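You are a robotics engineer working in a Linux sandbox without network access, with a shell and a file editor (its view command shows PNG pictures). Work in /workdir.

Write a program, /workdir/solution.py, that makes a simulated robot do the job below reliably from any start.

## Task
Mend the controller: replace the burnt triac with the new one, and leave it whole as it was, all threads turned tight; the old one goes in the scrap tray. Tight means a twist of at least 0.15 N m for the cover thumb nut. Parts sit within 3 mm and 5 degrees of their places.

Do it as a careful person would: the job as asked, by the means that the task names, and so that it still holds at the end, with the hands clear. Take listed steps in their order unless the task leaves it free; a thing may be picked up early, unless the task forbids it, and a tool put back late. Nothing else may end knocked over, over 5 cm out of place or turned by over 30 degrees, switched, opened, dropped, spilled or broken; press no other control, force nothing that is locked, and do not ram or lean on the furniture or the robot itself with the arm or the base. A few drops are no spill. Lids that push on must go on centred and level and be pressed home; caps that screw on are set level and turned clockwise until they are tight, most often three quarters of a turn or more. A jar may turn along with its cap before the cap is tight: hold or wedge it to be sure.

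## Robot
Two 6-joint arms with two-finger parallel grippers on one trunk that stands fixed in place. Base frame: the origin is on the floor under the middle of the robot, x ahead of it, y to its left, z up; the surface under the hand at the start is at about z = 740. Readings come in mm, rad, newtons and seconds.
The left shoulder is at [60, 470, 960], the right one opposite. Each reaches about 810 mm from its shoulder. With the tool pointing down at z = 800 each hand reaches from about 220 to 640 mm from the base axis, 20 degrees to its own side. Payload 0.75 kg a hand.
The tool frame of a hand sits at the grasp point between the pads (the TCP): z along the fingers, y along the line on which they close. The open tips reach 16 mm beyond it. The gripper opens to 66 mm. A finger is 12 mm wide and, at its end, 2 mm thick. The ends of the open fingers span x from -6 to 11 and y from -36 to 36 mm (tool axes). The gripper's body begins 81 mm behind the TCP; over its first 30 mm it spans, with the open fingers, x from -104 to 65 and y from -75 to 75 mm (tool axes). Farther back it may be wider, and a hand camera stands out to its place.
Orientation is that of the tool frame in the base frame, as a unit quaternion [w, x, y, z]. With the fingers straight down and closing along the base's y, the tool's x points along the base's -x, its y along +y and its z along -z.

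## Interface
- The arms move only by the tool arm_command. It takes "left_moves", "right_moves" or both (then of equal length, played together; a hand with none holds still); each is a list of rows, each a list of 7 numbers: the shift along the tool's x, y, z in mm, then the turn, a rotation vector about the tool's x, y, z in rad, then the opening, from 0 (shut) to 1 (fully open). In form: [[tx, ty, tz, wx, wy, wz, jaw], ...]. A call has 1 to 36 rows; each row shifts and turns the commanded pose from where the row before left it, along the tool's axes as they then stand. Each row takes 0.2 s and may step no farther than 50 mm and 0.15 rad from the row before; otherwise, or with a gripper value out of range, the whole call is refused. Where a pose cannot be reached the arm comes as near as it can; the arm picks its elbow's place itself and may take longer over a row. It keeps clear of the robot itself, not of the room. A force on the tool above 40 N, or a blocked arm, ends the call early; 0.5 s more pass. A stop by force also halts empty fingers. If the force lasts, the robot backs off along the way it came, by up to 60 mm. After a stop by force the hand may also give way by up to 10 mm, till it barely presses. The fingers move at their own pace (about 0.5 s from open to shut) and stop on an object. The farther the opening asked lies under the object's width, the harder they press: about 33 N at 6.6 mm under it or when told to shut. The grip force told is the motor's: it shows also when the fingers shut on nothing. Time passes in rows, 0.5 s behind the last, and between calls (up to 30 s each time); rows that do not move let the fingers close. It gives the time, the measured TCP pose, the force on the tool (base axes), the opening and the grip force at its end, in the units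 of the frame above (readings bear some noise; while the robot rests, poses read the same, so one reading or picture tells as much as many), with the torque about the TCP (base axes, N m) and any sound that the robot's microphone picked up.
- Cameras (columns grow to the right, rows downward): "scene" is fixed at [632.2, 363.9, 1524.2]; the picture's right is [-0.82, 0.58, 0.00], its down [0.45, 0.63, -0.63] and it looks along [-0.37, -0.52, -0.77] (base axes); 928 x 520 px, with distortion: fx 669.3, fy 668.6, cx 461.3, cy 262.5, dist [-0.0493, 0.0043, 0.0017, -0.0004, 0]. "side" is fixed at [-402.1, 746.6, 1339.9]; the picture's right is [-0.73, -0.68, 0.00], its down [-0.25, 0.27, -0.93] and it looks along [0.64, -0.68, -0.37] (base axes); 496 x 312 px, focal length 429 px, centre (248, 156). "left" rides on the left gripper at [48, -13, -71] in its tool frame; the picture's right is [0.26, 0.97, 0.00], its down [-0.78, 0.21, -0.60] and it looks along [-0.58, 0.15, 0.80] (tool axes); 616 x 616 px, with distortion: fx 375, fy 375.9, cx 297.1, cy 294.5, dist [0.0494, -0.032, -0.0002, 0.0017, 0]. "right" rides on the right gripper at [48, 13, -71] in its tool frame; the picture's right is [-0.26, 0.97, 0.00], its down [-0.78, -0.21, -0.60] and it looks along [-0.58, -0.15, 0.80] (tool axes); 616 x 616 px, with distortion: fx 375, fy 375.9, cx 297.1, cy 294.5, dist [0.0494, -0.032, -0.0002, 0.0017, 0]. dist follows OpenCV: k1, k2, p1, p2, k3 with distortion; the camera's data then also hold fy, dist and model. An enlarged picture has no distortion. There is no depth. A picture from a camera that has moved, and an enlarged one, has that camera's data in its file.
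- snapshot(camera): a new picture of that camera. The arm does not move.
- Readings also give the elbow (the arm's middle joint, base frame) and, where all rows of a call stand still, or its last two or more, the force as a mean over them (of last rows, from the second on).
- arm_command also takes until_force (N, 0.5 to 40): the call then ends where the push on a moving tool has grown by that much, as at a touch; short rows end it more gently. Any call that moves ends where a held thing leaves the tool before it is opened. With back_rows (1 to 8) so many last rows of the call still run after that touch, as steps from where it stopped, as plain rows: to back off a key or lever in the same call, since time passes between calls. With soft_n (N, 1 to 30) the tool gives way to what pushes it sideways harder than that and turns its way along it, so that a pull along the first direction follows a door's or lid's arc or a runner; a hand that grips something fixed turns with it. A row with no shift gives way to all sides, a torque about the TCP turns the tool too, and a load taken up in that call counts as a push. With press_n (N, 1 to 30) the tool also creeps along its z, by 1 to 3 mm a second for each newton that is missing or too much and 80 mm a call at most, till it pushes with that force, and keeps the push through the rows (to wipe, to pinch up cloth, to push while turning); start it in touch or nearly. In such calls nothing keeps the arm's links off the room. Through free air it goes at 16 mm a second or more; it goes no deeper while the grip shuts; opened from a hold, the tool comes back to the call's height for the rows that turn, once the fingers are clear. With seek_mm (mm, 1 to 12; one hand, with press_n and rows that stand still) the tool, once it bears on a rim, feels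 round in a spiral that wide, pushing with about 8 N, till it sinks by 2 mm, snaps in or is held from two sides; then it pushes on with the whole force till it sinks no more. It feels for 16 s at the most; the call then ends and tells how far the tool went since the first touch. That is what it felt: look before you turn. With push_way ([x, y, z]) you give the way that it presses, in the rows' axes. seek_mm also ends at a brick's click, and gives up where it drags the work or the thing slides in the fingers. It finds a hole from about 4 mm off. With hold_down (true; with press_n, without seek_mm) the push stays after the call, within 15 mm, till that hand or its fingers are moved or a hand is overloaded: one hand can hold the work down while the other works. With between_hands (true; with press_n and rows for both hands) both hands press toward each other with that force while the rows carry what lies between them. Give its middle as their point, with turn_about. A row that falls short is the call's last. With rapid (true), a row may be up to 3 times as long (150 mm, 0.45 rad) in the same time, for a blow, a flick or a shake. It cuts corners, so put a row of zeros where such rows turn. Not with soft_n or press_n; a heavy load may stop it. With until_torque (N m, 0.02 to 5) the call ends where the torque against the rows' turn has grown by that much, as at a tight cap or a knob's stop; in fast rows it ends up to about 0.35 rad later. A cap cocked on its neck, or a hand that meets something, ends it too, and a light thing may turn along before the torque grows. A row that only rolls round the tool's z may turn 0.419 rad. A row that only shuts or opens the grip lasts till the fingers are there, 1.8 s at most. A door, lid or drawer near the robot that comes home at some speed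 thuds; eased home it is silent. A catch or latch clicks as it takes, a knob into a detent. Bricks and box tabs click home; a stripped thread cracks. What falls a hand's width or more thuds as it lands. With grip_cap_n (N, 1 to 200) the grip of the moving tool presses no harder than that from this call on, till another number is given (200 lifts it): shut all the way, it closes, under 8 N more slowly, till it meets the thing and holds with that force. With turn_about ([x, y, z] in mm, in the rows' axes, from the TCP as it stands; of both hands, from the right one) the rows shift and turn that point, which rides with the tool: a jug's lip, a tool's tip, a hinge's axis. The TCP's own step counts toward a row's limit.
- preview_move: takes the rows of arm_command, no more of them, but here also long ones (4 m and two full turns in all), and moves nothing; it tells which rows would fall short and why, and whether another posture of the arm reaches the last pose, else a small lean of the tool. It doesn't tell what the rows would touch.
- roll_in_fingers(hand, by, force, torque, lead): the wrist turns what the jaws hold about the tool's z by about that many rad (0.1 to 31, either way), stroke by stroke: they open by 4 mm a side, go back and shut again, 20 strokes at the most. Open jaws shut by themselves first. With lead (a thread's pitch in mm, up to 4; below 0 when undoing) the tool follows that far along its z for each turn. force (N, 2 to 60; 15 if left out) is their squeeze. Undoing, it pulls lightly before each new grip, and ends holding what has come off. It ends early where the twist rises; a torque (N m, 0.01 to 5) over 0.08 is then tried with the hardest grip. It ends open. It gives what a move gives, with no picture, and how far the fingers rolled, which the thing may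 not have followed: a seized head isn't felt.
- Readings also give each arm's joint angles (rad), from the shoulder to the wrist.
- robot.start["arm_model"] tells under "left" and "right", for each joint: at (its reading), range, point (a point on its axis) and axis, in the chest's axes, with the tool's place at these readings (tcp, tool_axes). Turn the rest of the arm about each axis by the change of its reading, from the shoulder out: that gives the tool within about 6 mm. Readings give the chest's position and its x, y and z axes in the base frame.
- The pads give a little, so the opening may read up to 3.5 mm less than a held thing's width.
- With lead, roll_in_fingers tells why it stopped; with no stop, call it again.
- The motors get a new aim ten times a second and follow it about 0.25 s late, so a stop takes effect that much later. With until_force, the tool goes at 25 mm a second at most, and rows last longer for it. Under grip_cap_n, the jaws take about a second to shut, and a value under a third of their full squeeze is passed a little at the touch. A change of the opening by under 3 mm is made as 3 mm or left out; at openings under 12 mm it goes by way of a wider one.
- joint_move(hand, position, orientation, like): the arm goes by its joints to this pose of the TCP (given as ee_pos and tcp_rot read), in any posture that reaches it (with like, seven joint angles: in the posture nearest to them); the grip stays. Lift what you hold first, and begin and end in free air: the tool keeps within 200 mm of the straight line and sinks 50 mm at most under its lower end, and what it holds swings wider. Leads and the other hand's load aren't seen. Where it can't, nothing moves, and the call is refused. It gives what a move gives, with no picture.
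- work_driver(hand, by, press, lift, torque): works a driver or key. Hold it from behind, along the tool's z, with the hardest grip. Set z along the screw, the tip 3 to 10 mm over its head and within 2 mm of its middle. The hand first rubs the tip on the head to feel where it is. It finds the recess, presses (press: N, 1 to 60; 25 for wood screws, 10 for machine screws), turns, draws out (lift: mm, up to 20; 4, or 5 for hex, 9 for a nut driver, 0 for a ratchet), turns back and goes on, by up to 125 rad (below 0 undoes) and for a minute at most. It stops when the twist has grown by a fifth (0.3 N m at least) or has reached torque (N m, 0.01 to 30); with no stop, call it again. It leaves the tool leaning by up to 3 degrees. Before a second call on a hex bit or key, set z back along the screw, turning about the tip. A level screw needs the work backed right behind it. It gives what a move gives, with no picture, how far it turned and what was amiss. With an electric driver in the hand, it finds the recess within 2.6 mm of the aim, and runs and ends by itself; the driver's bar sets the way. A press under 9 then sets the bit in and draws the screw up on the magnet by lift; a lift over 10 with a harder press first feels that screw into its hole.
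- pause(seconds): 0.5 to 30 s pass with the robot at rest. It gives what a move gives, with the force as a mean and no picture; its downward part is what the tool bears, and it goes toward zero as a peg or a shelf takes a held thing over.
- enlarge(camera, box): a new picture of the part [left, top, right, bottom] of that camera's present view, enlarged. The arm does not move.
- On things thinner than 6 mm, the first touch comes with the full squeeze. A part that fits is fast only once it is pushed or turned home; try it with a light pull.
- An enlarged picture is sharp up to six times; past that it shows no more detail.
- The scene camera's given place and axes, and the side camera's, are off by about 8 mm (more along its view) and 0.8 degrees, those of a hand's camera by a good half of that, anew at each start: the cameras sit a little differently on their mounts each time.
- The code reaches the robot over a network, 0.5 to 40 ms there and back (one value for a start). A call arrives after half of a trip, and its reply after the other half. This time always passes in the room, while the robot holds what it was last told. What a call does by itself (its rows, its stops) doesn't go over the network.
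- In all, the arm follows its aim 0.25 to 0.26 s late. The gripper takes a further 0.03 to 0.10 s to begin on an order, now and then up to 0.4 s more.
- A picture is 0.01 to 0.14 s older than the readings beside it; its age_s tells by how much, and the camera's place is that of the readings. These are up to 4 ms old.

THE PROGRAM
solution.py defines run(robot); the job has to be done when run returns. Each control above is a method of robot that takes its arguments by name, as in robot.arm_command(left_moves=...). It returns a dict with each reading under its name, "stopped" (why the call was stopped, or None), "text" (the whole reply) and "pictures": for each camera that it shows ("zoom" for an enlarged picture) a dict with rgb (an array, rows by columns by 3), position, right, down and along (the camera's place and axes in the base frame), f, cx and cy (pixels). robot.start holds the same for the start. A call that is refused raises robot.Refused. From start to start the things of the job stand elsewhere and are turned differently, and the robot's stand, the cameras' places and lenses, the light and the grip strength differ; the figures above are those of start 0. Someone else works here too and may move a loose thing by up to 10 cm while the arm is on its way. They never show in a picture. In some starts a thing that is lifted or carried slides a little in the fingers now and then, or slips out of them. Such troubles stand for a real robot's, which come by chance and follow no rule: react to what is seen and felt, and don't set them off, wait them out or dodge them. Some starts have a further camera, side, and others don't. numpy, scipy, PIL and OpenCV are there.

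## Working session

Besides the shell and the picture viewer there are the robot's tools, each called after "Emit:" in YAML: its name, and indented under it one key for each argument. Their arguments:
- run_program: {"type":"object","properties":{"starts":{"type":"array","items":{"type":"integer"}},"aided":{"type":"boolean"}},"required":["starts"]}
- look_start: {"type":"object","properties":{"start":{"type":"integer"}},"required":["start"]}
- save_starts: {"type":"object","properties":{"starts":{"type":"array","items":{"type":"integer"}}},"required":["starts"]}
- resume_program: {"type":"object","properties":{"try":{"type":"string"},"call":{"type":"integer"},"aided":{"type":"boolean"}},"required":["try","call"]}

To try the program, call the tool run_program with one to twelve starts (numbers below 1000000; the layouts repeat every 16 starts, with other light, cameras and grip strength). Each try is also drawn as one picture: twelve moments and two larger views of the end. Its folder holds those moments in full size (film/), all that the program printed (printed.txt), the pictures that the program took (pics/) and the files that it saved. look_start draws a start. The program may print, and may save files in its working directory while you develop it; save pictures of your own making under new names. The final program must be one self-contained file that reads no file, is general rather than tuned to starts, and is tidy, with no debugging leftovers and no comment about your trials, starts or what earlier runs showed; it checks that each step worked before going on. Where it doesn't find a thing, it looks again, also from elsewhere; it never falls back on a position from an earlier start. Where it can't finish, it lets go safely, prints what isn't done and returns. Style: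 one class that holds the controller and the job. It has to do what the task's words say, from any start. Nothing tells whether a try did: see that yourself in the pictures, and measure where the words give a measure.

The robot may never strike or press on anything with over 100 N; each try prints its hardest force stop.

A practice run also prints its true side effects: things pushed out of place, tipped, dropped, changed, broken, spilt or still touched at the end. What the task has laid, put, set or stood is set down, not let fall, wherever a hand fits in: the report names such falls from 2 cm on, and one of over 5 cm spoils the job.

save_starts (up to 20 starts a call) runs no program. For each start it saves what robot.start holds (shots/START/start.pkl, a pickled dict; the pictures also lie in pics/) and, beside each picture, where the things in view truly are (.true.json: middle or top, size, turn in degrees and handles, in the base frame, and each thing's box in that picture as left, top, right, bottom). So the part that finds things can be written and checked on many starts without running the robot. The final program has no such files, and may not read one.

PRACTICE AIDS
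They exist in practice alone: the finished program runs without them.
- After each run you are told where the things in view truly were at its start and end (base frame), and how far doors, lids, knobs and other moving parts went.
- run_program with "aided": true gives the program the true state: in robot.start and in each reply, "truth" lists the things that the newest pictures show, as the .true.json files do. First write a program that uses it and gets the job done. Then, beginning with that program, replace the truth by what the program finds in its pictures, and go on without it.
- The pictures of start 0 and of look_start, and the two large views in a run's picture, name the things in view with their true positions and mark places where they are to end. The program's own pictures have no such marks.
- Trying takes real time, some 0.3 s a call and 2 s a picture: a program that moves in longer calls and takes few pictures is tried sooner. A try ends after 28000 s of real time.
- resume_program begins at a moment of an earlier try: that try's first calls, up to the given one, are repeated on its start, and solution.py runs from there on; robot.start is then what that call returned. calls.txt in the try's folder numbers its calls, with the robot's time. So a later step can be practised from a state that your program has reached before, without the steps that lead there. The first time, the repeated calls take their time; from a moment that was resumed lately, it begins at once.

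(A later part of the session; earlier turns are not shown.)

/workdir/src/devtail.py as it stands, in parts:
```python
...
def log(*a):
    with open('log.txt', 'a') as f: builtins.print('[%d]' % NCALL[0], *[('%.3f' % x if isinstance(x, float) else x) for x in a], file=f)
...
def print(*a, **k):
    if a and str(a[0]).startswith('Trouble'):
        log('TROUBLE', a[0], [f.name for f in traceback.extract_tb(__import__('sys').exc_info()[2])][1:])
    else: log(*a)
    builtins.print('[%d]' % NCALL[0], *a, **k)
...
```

Emit:
run_program:
  starts: [123,124,125,126,127,128,129,130,131,132,133,134]
  aided: true

```text
start 123: the program ran to its end; ended at 867 s after 708 calls; force stops 0; side effects: none; picture: runs/050_start123/film.png
truly, at the start (base frame, mm): cream cover middle [444.0, -47.0, 790.0], turned -90.0 degrees; triac middle [307.0, 110.0, 759.0], turned -100.0 degrees; cover thumb nut middle [444.0, 19.0, 801.0], turned -90.0 degrees; cover thumb nut middle [444.0, -113.0, 801.0], turned -90.0 degrees; black controller knob middle [444.0, -73.0, 807.0], turned -90.0 degrees; scrap tray top [449.0, 158.0, 755.0], turned -90.0 degrees; controller housing middle [444.0, -47.0, 781.0], turned -90.0 degrees; green project board middle [399.0, -47.0, 751.0], turned -90.0 degrees; scrap tray middle [449.0, 158.0, 760.0], turned -90.0 degrees; controller leaflet middle [691.0, -39.0, 873.0], turned -80.0 degrees
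truly, at the end (base frame, mm): cream cover middle [440.0, -51.0, 790.0], turned -90.0 degrees; triac middle [440.0, -21.0, 772.0], turned -90.0 degrees; cover thumb nut middle [440.0, 15.0, 801.0], turned -30.0 degrees; cover thumb nut middle [440.0, -117.0, 801.0], turned -58.0 degrees; black controller knob middle [440.0, -77.0, 807.0], turned -90.0 degrees; burnt triac middle [449.0, 157.0, 766.0], turned -88.0 degrees; scrap tray top [449.0, 158.0, 755.0], turned -90.0 degrees; scrap tray middle [449.0, 158.0, 760.0], turned -90.0 degrees; controller housing middle [440.0, -51.0, 781.0], turned -90.0 degrees; green project board middle [400.0, -46.0, 751.0], turned -90.0 degrees; blue t-shirt middle [603.0, 484.0, 786.0], its own corners (two of the hem, then the upper outer ends) [[561.0, 386.0, 742.0], [579.0, 418.0, 741.0], [642.0, 387.0, 770.0], [629.0, 388.0, 744.0]], the middle of its top edge [624.0, 543.0, 819.0], 12% lying open; controller leaflet middle [691.0, -39.0, 873.0], turned -80.0 degrees
[708] ALL DONE

start 124: the program ran to its end; ended at 920 s after 758 calls; force stops 0; side effects: none; picture: runs/050_start124/film.png
truly, at the start (base frame, mm): cream cover middle [444.0, -47.0, 790.0], turned -90.0 degrees; triac middle [304.0, 71.0, 759.0], turned -17.0 degrees; cover thumb nut middle [444.0, 19.0, 801.0], turned -90.0 degrees; cover thumb nut middle [444.0, -113.0, 801.0], turned -90.0 degrees; black controller knob middle [444.0, -73.0, 807.0], turned -90.0 degrees; scrap tray top [429.0, 139.0, 755.0], turned -85.0 degrees; controller housing middle [444.0, -47.0, 781.0], turned -90.0 degrees; green project board middle [399.0, -47.0, 751.0], turned -90.0 degrees; scrap tray middle [429.0, 139.0, 760.0],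 turned -85.0 degrees
truly, at the end (base frame, mm): cream cover middle [440.0, -50.0, 790.0], turned -89.0 degrees; triac middle [439.0, -21.0, 772.0], turned -89.0 degrees; cover thumb nut middle [439.0, 15.0, 801.0], turned -72.0 degrees; cover thumb nut middle [440.0, -117.0, 801.0], turned -39.0 degrees; black controller knob middle [440.0, -77.0, 807.0], turned -89.0 degrees; burnt triac middle [430.0, 138.0, 766.0], turned -91.0 degrees; scrap tray top [429.0, 139.0, 755.0], turned -86.0 degrees; scrap tray middle [429.0, 139.0, 760.0], turned -86.0 degrees; controller housing middle [439.0, -51.0, 781.0], turned -89.0 degrees; green project board middle [400.0, -46.0, 751.0], turned -90.0 degrees
[758] ALL DONE

start 125: the program ran to its end; ended at 907 s after 758 calls; force stops 0; side effects: none; picture: runs/050_start125/film.png
truly, at the start (base frame, mm): cream cover middle [444.0, -97.0, 790.0], turned -90.0 degrees; triac middle [299.0, 47.0, 759.0], turned 54.0 degrees; cover thumb nut middle [444.0, -31.0, 801.0], turned -90.0 degrees; cover thumb nut middle [444.0, -163.0, 801.0], turned -90.0 degrees; black controller knob middle [444.0, -123.0, 807.0], turned -90.0 degrees; scrap tray top [435.0, 87.0, 755.0], turned -4.0 degrees; scrap tray middle [435.0, 87.0, 760.0], turned -4.0 degrees; controller housing middle [444.0, -97.0, 781.0], turned -90.0 degrees; green project board middle [399.0, -97.0, 751.0], turned -90.0 degrees; controller leaflet middle [693.0, -85.0, 873.0], turned -91.0 degrees
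truly, at the end (base frame, mm): cream cover middle [441.0, -99.0, 790.0], turned -89.0 degrees; triac middle [440.0, -70.0, 772.0], turned -89.0 degrees; cover thumb nut middle [440.0, -34.0, 801.0], turned -34.0 degrees; cover thumb nut middle [441.0, -166.0, 801.0], turned -36.0 degrees; black controller knob middle [441.0, -126.0, 807.0], turned -89.0 degrees; burnt triac middle [437.0, 88.0, 766.0], turned -90.0 degrees; scrap tray top [436.0, 87.0, 755.0], turned -4.0 degrees; scrap tray middle [436.0, 87.0, 760.0], turned -4.0 degrees; controller housing middle [440.0, -100.0, 781.0], turned -89.0 degrees; green project board middle [400.0, -97.0, 751.0], turned -90.0 degrees; blue t-shirt middle [603.0, 434.0, 786.0], its own corners (two of the hem, then the upper outer ends) [[561.0, 336.0, 742.0], [579.0, 368.0, 741.0], [642.0, 337.0, 770.0], [629.0, 338.0, 744.0]], the middle of its top edge [624.0, 493.0, 819.0], 12% lying open; controller leaflet middle [693.0, -85.0, 873.0], turned -91.0 degrees
[758] ALL DONE

start 126: the program ran to its end; ended at 893 s after 729 calls; force stops 0; side effects: none; picture: runs/050_start126/film.png
truly, at the start (base frame, mm): cream cover middle [444.0, -97.0, 790.0], turned -90.0 degrees; triac middle [301.0, 50.0, 759.0], turned 62.0 degrees; cover thumb nut middle [444.0, -31.0, 801.0], turned -90.0 degrees; cover thumb nut middle [444.0, -163.0, 801.0], turned -90.0 degrees; black controller knob middle [444.0, -123.0, 807.0], turned -90.0 degrees; scrap tray top [404.0, 120.0, 755.0], turned -109.0 degrees; scrap tray middle [404.0, 120.0, 760.0], turned -109.0 degrees; controller housing middle [444.0, -97.0, 781.0], turned -90.0 degrees; green project board middle [399.0, -97.0, 751.0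], turned -90.0 degrees; controller leaflet middle [642.0, -105.0, 873.0], turned -92.0 degrees
truly, at the end (base frame, mm): cream cover middle [442.0, -102.0, 790.0], turned -90.0 degrees; triac middle [441.0, -72.0, 772.0], turned -90.0 degrees; cover thumb nut middle [441.0, -36.0, 801.0], turned -39.0 degrees; cover thumb nut middle [442.0, -168.0, 801.0], turned -1.0 degrees; black controller knob middle [442.0, -128.0, 807.0], turned -89.0 degrees; burnt triac middle [407.0, 115.0, 766.0], turned -88.0 degrees; scrap tray top [404.0, 120.0, 755.0], turned -109.0 degrees; scrap tray middle [404.0, 120.0, 760.0], turned -109.0 degrees; controller housing middle [441.0, -102.0, 781.0], turned -90.0 degrees; green project board middle [400.0, -96.0, 751.0], turned -90.0 degrees; controller leaflet middle [642.0, -105.0, 873.0], turned -92.0 degrees; blue t-shirt middle [603.0, 435.0, 786.0], its own corners (two of the hem, then the upper outer ends) [[560.0, 337.0, 742.0], [578.0, 368.0, 741.0], [642.0, 338.0, 770.0], [628.0, 339.0, 744.0]], the middle of its top edge [624.0, 493.0, 819.0], 12% lying open
[729] ALL DONE

start 127: the program ran to its end; ended at 901 s after 760 calls; force stops 0; side effects: none; picture: runs/050_start127/film.png
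truly, at the start (base frame, mm): cream cover middle [444.0, -97.0, 790.0], turned -90.0 degrees; triac middle [368.0, 115.0, 759.0], turned -41.0 degrees; cover thumb nut middle [444.0, -31.0, 801.0], turned -90.0 degrees; cover thumb nut middle [444.0, -163.0, 801.0], turned -90.0 degrees; black controller knob middle [444.0, -123.0, 807.0], turned -90.0 degrees; scrap tray top [449.0, 108.0, 755.0], turned -90.0 degrees; controller housing middle [444.0, -97.0, 781.0], turned -90.0 degrees; green project board middle [399.0, -97.0, 751.0], turned -90.0 degrees; controller leaflet middle [685.0, -108.0, 873.0], turned -88.0 degrees; scrap tray middle [449.0, 108.0, 760.0], turned -90.0 degrees
truly, at the end (base frame, mm): cream cover middle [437.0, -99.0, 790.0], turned -89.0 degrees; triac middle [437.0, -69.0, 772.0], turned -89.0 degrees; cover thumb nut middle [436.0, -33.0, 801.0], turned -51.0 degrees; cover thumb nut middle [438.0, -165.0, 801.0], turned -4.0 degrees; black controller knob middle [437.0, -125.0, 807.0], turned -104.0 degrees; burnt triac middle [446.0, 108.0, 766.0], turned -88.0 degrees; scrap tray top [449.0, 108.0, 755.0], turned -90.0 degrees; scrap tray middle [449.0, 108.0, 760.0], turned -90.0 degrees; controller housing middle [437.0, -99.0, 781.0], turned -89.0 degrees; green project board middle [400.0, -96.0, 751.0], turned -90.0 degrees; blue t-shirt middle [603.0, 434.0, 786.0], its own corners (two of the hem, then the upper outer ends) [[561.0, 336.0, 742.0], [579.0, 368.0, 741.0], [642.0, 337.0, 770.0], [629.0, 338.0, 744.0]], the middle of its top edge [624.0, 493.0, 819.0], 12% lying open; controller leaflet middle [685.0, -108.0, 873.0], turned -88.0 degrees
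[488] Trouble: the right nut sits askew in the fingers.
[760] ALL DONE

start 128: the program ran to its end; ended at 935 s after 764 calls; force stops 0; side effects: none; picture: runs/050_start128/film.png
truly, at the start (base frame, mm): cream cover middle [444.0, -97.0, 790.0], turned -90.0 degrees; triac middle [312.0, 59.0, 759.0], turned 140.0 degrees; cover thumb nut middle [444.0, -31.0, 801.0], turned -90.0 degrees; cover thumb nut middle [444.0, -163.0, 801.0], turned -90.0 degrees; black controller knob middle [444.0, -123.0, 807.0], turned -90.0 degrees; scrap tray top [412.0, 108.0, 755.0], turned -8.0 degrees; scrap tray middle [412.0, 108.0, 760.0], turned -8.0 degrees; controller housing middle [444.0, -97.0, 781.0], turned -90.0 degrees; green project board middle [399.0, -97.0, 751.0], turned -90.0 degrees; controller leaflet middle [648.0, -118.0, 873.0], turned -90.0 degrees
truly, at the end (base frame, mm): cream cover middle [440.0, -101.0, 790.0], turned -90.0 degrees; triac middle [439.0, -72.0, 772.0], turned -90.0 degrees; cover thumb nut middle [439.0, -36.0, 801.0], turned -35.0 degrees; cover thumb nut middle [439.0, -168.0, 801.0], turned -39.0 degrees; black controller knob middle [439.0, -128.0, 807.0], turned -93.0 degrees; burnt triac middle [410.0, 108.0, 766.0], turned -88.0 degrees; scrap tray top [412.0, 108.0, 755.0], turned -8.0 degrees; scrap tray middle [412.0, 108.0, 760.0], turned -8.0 degrees; controller housing middle [439.0, -102.0, 781.0], turned -90.0 degrees; green project board middle [400.0, -96.0, 751.0], turned -90.0 degrees; controller leaflet middle [648.0, -118.0, 873.0], turned -90.0 degrees; blue t-shirt middle [603.0, 434.0, 786.0], its own corners (two of the hem, then the upper outer ends) [[561.0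, 336.0, 742.0], [579.0, 368.0, 741.0], [642.0, 337.0, 770.0], [629.0, 338.0, 744.0]], the middle of its top edge [624.0, 493.0, 819.0], 12% lying open
[764] ALL DONE

start 129: the program ran to its end; ended at 888 s after 723 calls; force stops 0; side effects: none; picture: runs/050_start129/film.png
truly, at the start (base frame, mm): cream cover middle [494.0, -97.0, 790.0], turned -90.0 degrees; triac middle [372.0, 55.0, 759.0], turned 120.0 degrees; cover thumb nut middle [494.0, -31.0, 801.0], turned -90.0 degrees; cover thumb nut middle [494.0, -163.0, 801.0], turned -90.0 degrees; black controller knob middle [494.0, -123.0, 807.0], turned -90.0 degrees; scrap tray top [454.0, 115.0, 755.0], turned 86.0 degrees; scrap tray middle [454.0, 115.0, 760.0], turned 86.0 degrees; controller housing middle [494.0, -97.0, 781.0], turned -90.0 degrees; green project board middle [449.0, -97.0, 751.0], turned -90.0 degrees
truly, at the end (base frame, mm): cream cover middle [489.0, -100.0, 790.0], turned -89.0 degrees; triac middle [488.0, -71.0, 772.0], turned -90.0 degrees; cover thumb nut middle [487.0, -35.0, 801.0], turned -50.0 degrees; cover thumb nut middle [489.0, -167.0, 801.0], turned -39.0 degrees; black controller knob middle [488.0, -127.0, 807.0], turned -90.0 degrees; burnt triac middle [454.0, 116.0, 766.0], turned -92.0 degrees; scrap tray top [454.0, 115.0, 755.0], turned 86.0 degrees; scrap tray middle [454.0, 115.0, 760.0], turned 86.0 degrees; green project board middle [450.0, -96.0, 751.0], turned -90.0 degrees; controller housing middle [488.0, -101.0, 781.0], turned -89.0 degrees; blue t-shirt middle [653.0, 434.0, 786.0], its own corners (two of the hem, then the upper outer ends) [[611.0, 336.0, 742.0], [629.0, 368.0, 741.0], [692.0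, 337.0, 770.0], [679.0, 338.0, 744.0]], the middle of its top edge [674.0, 493.0, 819.0], 12% lying open
[723] ALL DONE

start 130: the program ran to its end; ended at 916 s after 746 calls; force stops 0; side effects: none; picture: runs/050_start130/film.png
truly, at the start (base frame, mm): cream cover middle [444.0, -47.0, 790.0], turned -90.0 degrees; triac middle [292.0, 87.0, 759.0], turned -49.0 degrees; cover thumb nut middle [444.0, 19.0, 801.0], turned -90.0 degrees; cover thumb nut middle [444.0, -113.0, 801.0], turned -90.0 degrees; black controller knob middle [444.0, -73.0, 807.0], turned -90.0 degrees; scrap tray top [449.0, 158.0, 755.0], turned -90.0 degrees; controller housing middle [444.0, -47.0, 781.0], turned -90.0 degrees; green project board middle [399.0, -47.0, 751.0], turned -90.0 degrees; scrap tray middle [449.0, 158.0, 760.0], turned -90.0 degrees; controller leaflet middle [705.0, -39.0, 873.0], turned -81.0 degrees
truly, at the end (base frame, mm): cream cover middle [441.0, -50.0, 790.0], turned -89.0 degrees; triac middle [440.0, -20.0, 772.0], turned -89.0 degrees; cover thumb nut middle [439.0, 16.0, 801.0], turned -54.0 degrees; cover thumb nut middle [441.0, -116.0, 801.0], turned -45.0 degrees; black controller knob middle [440.0, -76.0, 807.0], turned -89.0 degrees; burnt triac middle [450.0, 157.0, 766.0], turned -91.0 degrees; scrap tray top [449.0, 158.0, 755.0], turned -90.0 degrees; scrap tray middle [449.0, 158.0, 760.0], turned -90.0 degrees; controller housing middle [440.0, -50.0, 781.0], turned -89.0 degrees; green project board middle [399.0, -46.0, 751.0], turned -90.0 degrees; blue t-shirt middle [603.0, 485.0, 786.0], its own corners (two of the hem, then the upper outer ends) [[560.0, 387.0, 742.0], [578.0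, 418.0, 741.0], [642.0, 388.0, 770.0], [628.0, 389.0, 744.0]], the middle of its top edge [624.0, 543.0, 819.0], 12% lying open
[746] ALL DONE

start 131: the program ran to its end; ended at 920 s after 739 calls; force stops 0; side effects: none; picture: runs/050_start131/film.png
truly, at the start (base frame, mm): cream cover middle [444.0, -97.0, 790.0], turned -90.0 degrees; triac middle [303.0, 65.0, 759.0], turned 28.0 degrees; cover thumb nut middle [444.0, -31.0, 801.0], turned -90.0 degrees; cover thumb nut middle [444.0, -163.0, 801.0], turned -90.0 degrees; black controller knob middle [444.0, -123.0, 807.0], turned -90.0 degrees; scrap tray top [449.0, 108.0, 755.0], turned -90.0 degrees; controller housing middle [444.0, -97.0, 781.0], turned -90.0 degrees; green project board middle [399.0, -97.0, 751.0], turned -90.0 degrees; scrap tray middle [449.0, 108.0, 760.0], turned -90.0 degrees; controller leaflet middle [697.0, -98.0, 873.0], turned -95.0 degrees
truly, at the end (base frame, mm): cream cover middle [441.0, -100.0, 790.0], turned -90.0 degrees; triac middle [440.0, -70.0, 772.0], turned -89.0 degrees; cover thumb nut middle [440.0, -34.0, 801.0], turned -75.0 degrees; cover thumb nut middle [441.0, -166.0, 801.0], turned -42.0 degrees; black controller knob middle [441.0, -126.0, 807.0], turned -90.0 degrees; burnt triac middle [449.0, 108.0, 766.0], turned -87.0 degrees; scrap tray top [449.0, 108.0, 755.0], turned -90.0 degrees; scrap tray middle [449.0, 108.0, 760.0], turned -90.0 degrees; controller housing middle [440.0, -100.0, 781.0], turned -90.0 degrees; green project board middle [400.0, -97.0, 751.0], turned -90.0 degrees; blue t-shirt middle [603.0, 435.0, 786.0], its own corners (two of the hem, then the upper outer ends) [[560.0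, 337.0, 742.0], [578.0, 368.0, 741.0], [642.0, 338.0, 770.0], [628.0, 339.0, 744.0]], the middle of its top edge [624.0, 493.0, 819.0], 12% lying open; controller leaflet middle [697.0, -98.0, 873.0], turned -95.0 degrees
[739] ALL DONE

start 132: the program ran to its end; ended at 912 s after 745 calls; force stops 0; side effects: none; picture: runs/050_start132/film.png
truly, at the start (base frame, mm): cream cover middle [444.0, -97.0, 790.0], turned -90.0 degrees; triac middle [333.0, 64.0, 759.0], turned 139.0 degrees; cover thumb nut middle [444.0, -31.0, 801.0], turned -90.0 degrees; cover thumb nut middle [444.0, -163.0, 801.0], turned -90.0 degrees; black controller knob middle [444.0, -123.0, 807.0], turned -90.0 degrees; scrap tray top [493.0, 51.0, 755.0], turned -171.0 degrees; controller housing middle [444.0, -97.0, 781.0], turned -90.0 degrees; scrap tray middle [493.0, 51.0, 760.0], turned -171.0 degrees; green project board middle [399.0, -97.0, 751.0], turned -90.0 degrees; controller leaflet middle [705.0, -77.0, 873.0], turned -87.0 degrees
truly, at the end (base frame, mm): cream cover middle [441.0, -102.0, 790.0], turned -90.0 degrees; triac middle [441.0, -73.0, 772.0], turned -90.0 degrees; cover thumb nut middle [441.0, -37.0, 801.0], turned -36.0 degrees; cover thumb nut middle [442.0, -169.0, 801.0], turned -36.0 degrees; black controller knob middle [441.0, -129.0, 807.0], turned -100.0 degrees; burnt triac middle [493.0, 50.0, 766.0], turned -86.0 degrees; scrap tray top [493.0, 51.0, 755.0], turned -171.0 degrees; controller housing middle [441.0, -103.0, 781.0], turned -90.0 degrees; green project board middle [400.0, -97.0, 751.0], turned -90.0 degrees; scrap tray middle [493.0, 51.0, 760.0], turned -171.0 degrees; blue t-shirt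 middle [603.0, 434.0, 786.0], its own corners (two of the hem, then the upper outer ends) [[561.0, 336.0, 742.0], [579.0, 368.0, 741.0], [642.0, 337.0, 770.0], [629.0, 338.0, 744.0]], the middle of its top edge [624.0, 493.0, 819.0], 12% lying open; controller leaflet middle [705.0, -77.0, 873.0], turned -87.0 degrees
[194] Trouble: the right nut has slipped out of the fingers.
[615] Trouble: the left nut is not between the fingers.
[745] ALL DONE

start 133: the program ran to its end; ended at 859 s after 709 calls; force stops 0; side effects: none; picture: runs/050_start133/film.png
truly, at the start (base frame, mm): cream cover middle [444.0, -47.0, 790.0], turned -90.0 degrees; triac middle [336.0, 100.0, 759.0], turned -79.0 degrees; cover thumb nut middle [444.0, 19.0, 801.0], turned -90.0 degrees; cover thumb nut middle [444.0, -113.0, 801.0], turned -90.0 degrees; black controller knob middle [444.0, -73.0, 807.0], turned -90.0 degrees; scrap tray top [427.0, 127.0, 755.0], turned -170.0 degrees; scrap tray middle [427.0, 127.0, 760.0], turned -170.0 degrees; controller housing middle [444.0, -47.0, 781.0], turned -90.0 degrees; green project board middle [399.0, -47.0, 751.0], turned -90.0 degrees; controller leaflet middle [735.0, -54.0, 873.0], turned -78.0 degrees; blue t-shirt middle [603.0, 484.0, 786.0], its own corners (two of the hem, then the upper outer ends) [[561.0, 386.0, 742.0], [579.0, 418.0, 741.0], [642.0, 387.0, 770.0], [629.0, 388.0, 744.0]], the middle of its top edge [624.0, 543.0, 819.0], 12% lying open
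truly, at the end (base frame, mm): cream cover middle [443.0, -53.0, 790.0], turned -90.0 degrees; triac middle [442.0, -23.0, 772.0], turned -90.0 degrees; cover thumb nut middle [442.0, 13.0, 801.0], turned -53.0 degrees; cover thumb nut middle [443.0, -119.0, 801.0], turned -38.0 degrees; black controller knob middle [443.0, -79.0, 807.0], turned -90.0 degrees; burnt triac middle [426.0, 127.0, 766.0], turned -93.0 degrees; scrap tray top [427.0, 127.0, 755.0], turned -170.0 degrees; scrap tray middle [427.0, 127.0, 760.0], turned -170.0 degrees; controller housing middle [442.0, -53.0, 781.0], turned -90.0 degrees; green project board middle [399.0, -46.0, 751.0], turned -90.0 degrees; blue t-shirt middle [603.0, 484.0, 786.0], its own corners (two of the hem, then the upper outer ends) [[561.0, 386.0, 742.0], [579.0, 418.0, 741.0], [642.0, 387.0, 770.0], [629.0, 388.0, 744.0]], the middle of its top edge [624.0, 543.0, 819.0], 12% lying open
[709] ALL DONE

start 134: the program ran to its end; ended at 929 s after 758 calls; force stops 0; side effects: none; picture: runs/050_start134/film.png
truly, at the start (base frame, mm): cream cover middle [394.0, -47.0, 790.0], turned -90.0 degrees; triac middle [307.0, 161.0, 759.0], turned 17.0 degrees; cover thumb nut middle [394.0, 19.0, 801.0], turned -90.0 degrees; cover thumb nut middle [394.0, -113.0, 801.0], turned -90.0 degrees; black controller knob middle [394.0, -73.0, 807.0], turned -90.0 degrees; scrap tray top [407.0, 110.0, 755.0], turned 165.0 degrees; scrap tray middle [407.0, 110.0, 760.0], turned 165.0 degrees; controller housing middle [394.0, -47.0, 781.0], turned -90.0 degrees; green project board middle [349.0, -47.0, 751.0], turned -90.0 degrees; controller leaflet middle [594.0, -52.0, 873.0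], turned -88.0 degrees; blue t-shirt middle [553.0, 484.0, 786.0], its own corners (two of the hem, then the upper outer ends) [[511.0, 386.0, 742.0], [529.0, 418.0, 741.0], [592.0, 387.0, 770.0], [579.0, 388.0, 744.0]], the middle of its top edge [574.0, 543.0, 819.0], 12% lying open
truly, at the end (base frame, mm): cream cover middle [391.0, -51.0, 790.0], turned -90.0 degrees; triac middle [391.0, -22.0, 772.0], turned -90.0 degrees; cover thumb nut middle [390.0, 14.0, 801.0], turned -34.0 degrees; cover thumb nut middle [391.0, -118.0, 801.0], turned -30.0 degrees; black controller knob middle [391.0, -78.0, 807.0], turned -90.0 degrees; burnt triac middle [407.0, 112.0, 766.0], turned -89.0 degrees; scrap tray top [408.0, 110.0, 755.0], turned 165.0 degrees; scrap tray middle [408.0, 110.0, 760.0], turned 165.0 degrees; controller housing middle [391.0, -52.0, 781.0], turned -90.0 degrees; green project board middle [350.0, -46.0, 751.0], turned -90.0 degrees; controller leaflet middle [594.0, -52.0, 873.0], turned -88.0 degrees; blue t-shirt middle [553.0, 484.0, 786.0], its own corners (two of the hem, then the upper outer ends) [[511.0, 386.0, 742.0], [529.0, 418.0, 741.0], [592.0, 387.0, 770.0], [579.0, 388.0, 744.0]], the middle of its top edge [574.0, 543.0, 819.0], 12% lying open
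[327] Trouble: the cover has slipped out of the fingers.
[758] ALL DONE
```

```bash
cd /workdir && cat > rep.py <<'EOF'
import re,sys,glob
for r in sorted(glob.glob('runs/%s_start*'%sys.argv[1])):
    s=open(r+'/log.txt').read(); s=re.sub(r'\n(?!\[\d)',' ',s)
    L=s.split('\n'); out=[]
    for l in L:
        if 'loosened' in l or 'still tight' in l or '] tighten' in l:
            v=[float(x) for x in re.findall(r'-?\d\.\d*',l)]
            out.append('%s%d:%.2f'%('L' if 'loosened' in l else 'S' if 'still' in l else 'T',len(v),max(v)))
    t=[l for l in L if 'TRUTH' in l][-1]
    print(r[5:],' '.join(out), re.findall(r"thumb nu', \[.*?\], (-?\d+)",t), [l.split('rms')[1].split(']')[0][2:11] for l in L if ' arm ' in l and 'rms' in l], max([float(l.split()[2]) for l in L if '] short' in l] or [0]))
EOF
python3 rep.py 050; for r in runs/041_start*; do grep TRUTH $r/log.txt | tail -1 | grep -o "thumb nu', \[[^]]*\], -\?[0-9]*" | awk '{printf "%s ", $NF}'; done; echo; grep -B12 -A3 "not between" runs/050_start132/log.txt | cut -c1-200; grep -B10 "askew" runs/050_start127/log.txt | cut -c1-200
```

```text
050_start123 L13:0.14 L15:0.17 T8:0.31 T2:0.28 ['-30', '-58'] ['0.49 0.42', '0.25 0.33'] 7.758
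050_start124 L17:0.20 L20:0.19 T5:0.31 T6:0.28 ['-72', '-39'] ['0.49 0.87', '0.33 0.55'] 6.873
050_start125 L16:0.19 L17:0.17 T9:0.30 T3:0.30 ['-34', '-36'] ['1.55 1.16', '0.32 1.23'] 0
050_start126 L17:0.18 L13:0.13 T7:0.27 T3:0.29 ['-39', '-1'] ['0.42 0.6 ', '0.4  0.27'] 0
050_start127 L21:0.19 L15:0.18 T13:0.29 T11:0.29 ['-51', '-4'] ['1.12 0.82', '0.41 0.34'] 0
050_start128 L18:0.21 L15:0.20 T12:0.31 T4:0.29 ['-35', '-39'] ['0.36 0.31', '0.4  0.21'] 6.101
050_start129 L16:0.15 L15:0.15 T3:0.27 T11:0.30 ['-50', '-39'] ['1.88 1.18', '0.74 1.06'] 13.123
050_start130 L13:0.15 L15:0.19 T4:0.28 T15:0.32 ['-54', '-45'] ['1.12 1.08', '0.51 0.68'] 6.959
050_start131 L16:0.19 L15:0.16 T11:0.28 T9:0.31 ['-75', '-42'] ['0.39 0.51', '0.36 0.63'] 6.049
050_start132 L18:0.19 L13:0.16 T9:0.28 T2:0.32 ['-36', '-36'] ['0.41 0.41', '0.23 0.23'] 7.314
050_start133 L18:0.21 L14:0.16 T3:0.32 T3:0.28 ['-53', '-38'] ['0.41 0.35', '0.29 0.55'] 6.051
050_start134 L14:0.15 L18:0.19 T12:0.27 T4:0.28 ['-34', '-30'] ['0.4  0.61', '0.37 0.34'] 0
-70 -87 -113 -66 -91 -1 -79 -112 -94 -71 -73 -63 -98 -96 -101 -81 -5 -62 -83 -79 -139 -80 -71 -67 
[578] controller 1.000 0.336 [-0.17 -0.36  0.05 -0.18 -0.31 -0.01]
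[582] lined up [-0.38 -0.17 11.7  -0.8   0.33  0.02] [ 1.52  0.03 13.11]
[583] touch [ 0.14 -0.02  6.23 -0.23 -0.05 -0.  ]
[584] stroke 3.559 33.441 [-0.15  0.03  0.06] 22.300
[588] comes off 0.715 0.964 [-1.49  0.8   3.15]
[590] comes off 0.161 0.879 [-4.31 -1.9   6.28]
[595] sight left nut 0.917 1.000 [-0.39  3.08  0.79  0.13  0.04 -0.  ]
[601] stroke 5.688 27.753 [ 0.05 -0.19  0.07] 22.300
[604] sight left nut 0.940 1.000 [ 0.4   0.53  1.    0.06  0.04 -0.  ]
[608] stroke 5.684 22.069 [ 0.08 -0.15  0.05] 22.300
[611] sight left nut 0.929 1.000 [-0.26  0.14  0.63  0.08  0.03 -0.  ]
[615] stroke 5.684 16.385 [-0.04 -0.13  0.05] 20.500
[615] TROUBLE Trouble: the left nut is not between the fingers. ['<lambda>', 'screw_on', 'stroke', 'feel_nut']
[622] controller? 0.949 0.877 [ 387.98 -101.6   750.15] -0.016
[622] controller? 0.724 0.877 [ 387.98 -101.58  750.2 ] 3.125
[622] controller? 0.949 0.877 [ 387.98 -101.61  750.15] -0.016
[467] ===== 10 screw the right nut on
[470] controller 0.996 0.870 [ 1.14 -3.62  0.08 -0.06 -0.19 -0.21]
[470] plan right nut 1.000 19.843
[472] sight right nut 0.786 1.000 [-0.85 -1.81  0.57  0.01 -0.02 -0.  ]
[478] gripped 22.400
[481] hold right nut 0.959 0.881 [-2.31  0.03 -0.58  0.16  0.42 -0.01]
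[482] controller 0.986 0.647 [-0.05  4.06  0.35 -0.04  0.02  0.23]
[484] hold right nut 0.959 0.881 [ 0.06 -0.   -0.1   0.08  0.04  0.  ]
[485] controller 0.968 0.666 [-0.51 -0.59 -0.93  0.04  0.02  0.01]
[488] lined up [ 0.46 -0.32 11.28 -0.67  0.53  0.01] [-1.61  0.04 12.52]
[488] TROUBLE Trouble: the right nut sits askew in the fingers. ['<lambda>', 'screw_on', 'start_nut']
```

```bash
cd /workdir && for s in 125 129 130; do sed -n '1,/CHECKPOINT s01/p' runs/050_start$s/log.txt | cut -c1-230; done; grep -B3 -A3 "short 13" runs/050_start129/log.txt | cut -c1-200
```

```text
[0] ===== 0 find the controller
[6] camera left [-1.34  1.19 -5.34] [-1.48 -3.42  0.98] [1.   0.92 0.9  1.  ]
[12] camera right [-2.62 -1.41 -4.71] [-2.68  0.97  3.73] [0.99 0.94 1.   1.  ]
[14] controller? 0.703 0.978 [447.31 -89.33 752.03] 3.128
[14] controller? 0.910 0.978 [447.15 -89.24 752.23] -0.012
[14] mat 1.000 0.461 [-0.15  0.35  0.77  0.   -0.   -0.  ]
[16] workplace [0.94 1.   1.   0.48] [ 0.   -0.18 -0.  ]
[20] workplace [0.89 0.88 1.   0.19] [-0.05 -0.04  0.  ]
[22] workplace [0.84 0.76 0.76 0.39] [-0.01 -0.03  0.  ]
[24] workplace [0.9  1.   0.97 0.32] [0.1  0.01 0.  ]
[26] workplace [0.92 0.97 1.   0.32] [0.05 0.01 0.  ]
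[28] workplace [0.94 0.67 1.   0.41] [ 0.   -0.05 -0.  ]
[28] arm right 6 [  0.04  -7.95  -5.91   1.63  33.09 -19.05  -0.     0.     0.01  -0.35   8.55   0.  ] rms [1.55 1.16 0.64 0.84 0.86 0.87] box [438.37 -96.   752.72] 0.011
[31] workplace [0.91 1.   1.   0.42] [-0.15  0.04  0.  ]
[33] workplace [0.84 0.93 0.56 0.26] [-0.03 -0.03  0.  ]
[35] workplace [0.85 0.92 0.83 0.34] [-0.   0.1  0. ]
[37] workplace [0.84 1.   0.6  0.56] [ 0.01 -0.02 -0.  ]
[39] workplace [0.82 0.78 0.35 0.19] [-0.1   0.03  0.  ]
[39] arm left 5 [  1.15 -10.95   1.84 -40.3    9.47 -15.53 -10.56  -6.27  -4.08   8.17  -5.94  -0.13] rms [0.32 1.23 0.57 1.13 0.86 0.86] box [438.37 -96.   752.72] 0.011
[40] TRUTH [('cream cover', [444, -97, 790], -90, 0), ('triac', [299, 47, 759], 54, 90), ('cover thumb nu', [444, -31, 801], -90, 0), ('cover thumb nu', [444, -163, 801], -90, 0), ('black controll', [444, -123, 807], -90, 0), ('gr
[40] CHECKPOINT s01 t 37.500
[0] ===== 0 find the controller
[6] camera left [0.1  1.32 2.35] [-1.38  1.01  3.03] [1. 1. 1. 1.]
[12] camera right [ 4.75 -1.04 -5.74] [ 5.91 -1.03 -0.51] [0.99 1.   1.   1.  ]
[14] controller? 0.895 1.000 [ 498.79 -106.99  752.17] -0.001
[14] controller? 0.710 1.000 [ 498.86 -106.98  752.11] 3.140
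[14] mat 0.840 0.580 [-0.66  0.07  0.12 -0.    0.   -0.  ]
[16] workplace [0.93 1.   1.   0.51] [ 0.14 -0.01  0.  ]
[18] workplace [0.94 0.58 1.   0.56] [ 0.23 -0.05 -0.  ]
[20] workplace [0.88 0.92 0.99 0.25] [0.07 0.04 0.  ]
[22] workplace [0.81 0.79 0.77 0.41] [-0.07  0.04 -0.  ]
[24] workplace [0.89 1.   0.91 0.35] [ 0.01 -0.12  0.  ]
[26] workplace [0.92 1.   0.86 0.32] [0.06 0.02 0.  ]
[28] workplace [0.96 0.62 1.   0.42] [-0.01  0.05 -0.  ]
[28] arm right 7 [  0.04  -3.04  -8.78  35.26 -11.34 -14.47  -0.    -0.     0.05  -3.46   0.2    0.  ] rms [1.88 1.18 1.13 1.17 0.54 1.03] box [493.6  -90.06 752.81] 0.011
[31] workplace [0.89 1.   0.99 0.5 ] [-0.04  0.03 -0.  ]
[33] workplace [0.87 0.99 0.49 0.28] [-0.04 -0.1  -0.  ]
[35] workplace [0.87 0.93 0.81 0.35] [0.03 0.11 0.  ]
[37] workplace [0.82 1.   0.6  0.57] [ 0.02 -0.03  0.  ]
[39] workplace [0.84 0.85 0.61 0.23] [-0.08  0.01  0.  ]
[39] arm left 5 [-14.51 -13.55  -2.37  22.6   -5.97 -28.11  -8.66   3.93  -3.68   0.59   3.44   1.61] rms [0.74 1.06 0.63 0.55 0.88 1.3 ] box [493.6  -90.06 752.81] 0.011
[40] TRUTH [('cream cover', [494, -97, 790], -90, 0), ('triac', [372, 55, 759], 120, 90), ('cover thumb nu', [494, -31, 801], -90, 0), ('cover thumb nu', [494, -163, 801], -90, 0), ('black controll', [494, -123, 807], -90, 0), ('g
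[40] CHECKPOINT s01 t 38.200
[0] ===== 0 find the controller
[6] camera left [-0.19 -0.61 -1.24] [-0.69  4.39 -2.82] [1.   1.   1.   0.98]
[12] camera right [-2.97 -1.09  1.07] [-1.41  2.02  2.44] [1.   0.99 1.   1.  ]
[14] controller? 0.659 0.780 [446.09 -54.24 749.66] 3.069
[14] controller? 0.909 0.774 [444.87 -53.85 751.2 ] -0.073
[14] mat 0.989 0.474 [-0.03 -0.03 -0.75  0.   -0.    0.  ]
[16] workplace [0.93 1.   1.   0.5 ] [-0.16  0.04 -0.  ]
[18] workplace [0.93 0.53 1.   0.54] [ 0.02 -0.04 -0.  ]
[20] workplace [0.89 0.91 1.   0.2 ] [-0.08  0.05  0.  ]
[22] workplace [0.82 0.78 0.75 0.4 ] [-0.04  0.01 -0.  ]
[24] workplace [0.9  1.   0.81 0.32] [0.04 0.01 0.  ]
[26] workplace [0.92 0.97 0.86 0.31] [0.04 0.01 0.  ]
[28] workplace [0.95 0.65 1.   0.41] [-0.02 -0.03 -0.  ]
[28] arm right 7 [  0.01  -1.55 -12.19  -4.84  12.12 -69.25   0.     0.     0.    -2.27   5.64   0.  ] rms [1.12 1.08 0.28 0.73 0.75 0.96] box [444.51 -46.81 752.21] -0.000
[31] workplace [0.92 1.   1.   0.44] [-0.16  0.    0.  ]
[33] workplace [0.88 0.89 0.92 0.27] [0.05 0.04 0.  ]
[35] workplace [0.85 0.92 0.81 0.33] [ 0.04  0.09 -0.  ]
[37] workplace [0.82 1.   0.6  0.56] [-0.02 -0.01 -0.  ]
[39] workplace [0.82 0.8  0.34 0.21] [-0.05  0.01 -0.  ]
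[39] arm left 5 [ -9.24  -2.83   1.48  33.16 -19.39 -12.83  -1.77   1.11   1.59   3.06   0.     1.03] rms [0.51 0.68 0.53 0.46 0.28 0.87] box [444.51 -46.81 752.21] -0.000
[40] TRUTH [('cream cover', [444, -47, 790], -90, 0), ('triac', [292, 87, 759], -49, 90), ('cover thumb nu', [444, 19, 801], -90, 0), ('cover thumb nu', [444, -113, 801], -90, 0), ('black controll', [444, -73, 807], -90, 0), ('gre
[40] CHECKPOINT s01 t 37.900
[297] sight left nut 0.821 1.000 [ 0.21 -0.09 -0.08  0.08  0.05  0.  ]
[301] stroke -5.683 40.273 [ 0.04  0.02 -0.04] 22.800
[305] comes off 0.883 0.306 [-0.61 -3.02  9.14]
[307] short 13.123 [ 3.57 -0.92 12.6 ] ['seems_free', 'carry', 'travel', 'move']
[308] free? 96 2
[310] hold left nut 0.918 0.869 [-1.24 -0.1  -0.82 -0.26 -3.09  0.01]
[312] put left nut [-0.42 -1.74 -0.13 -0.27  0.19 -0.05]
```

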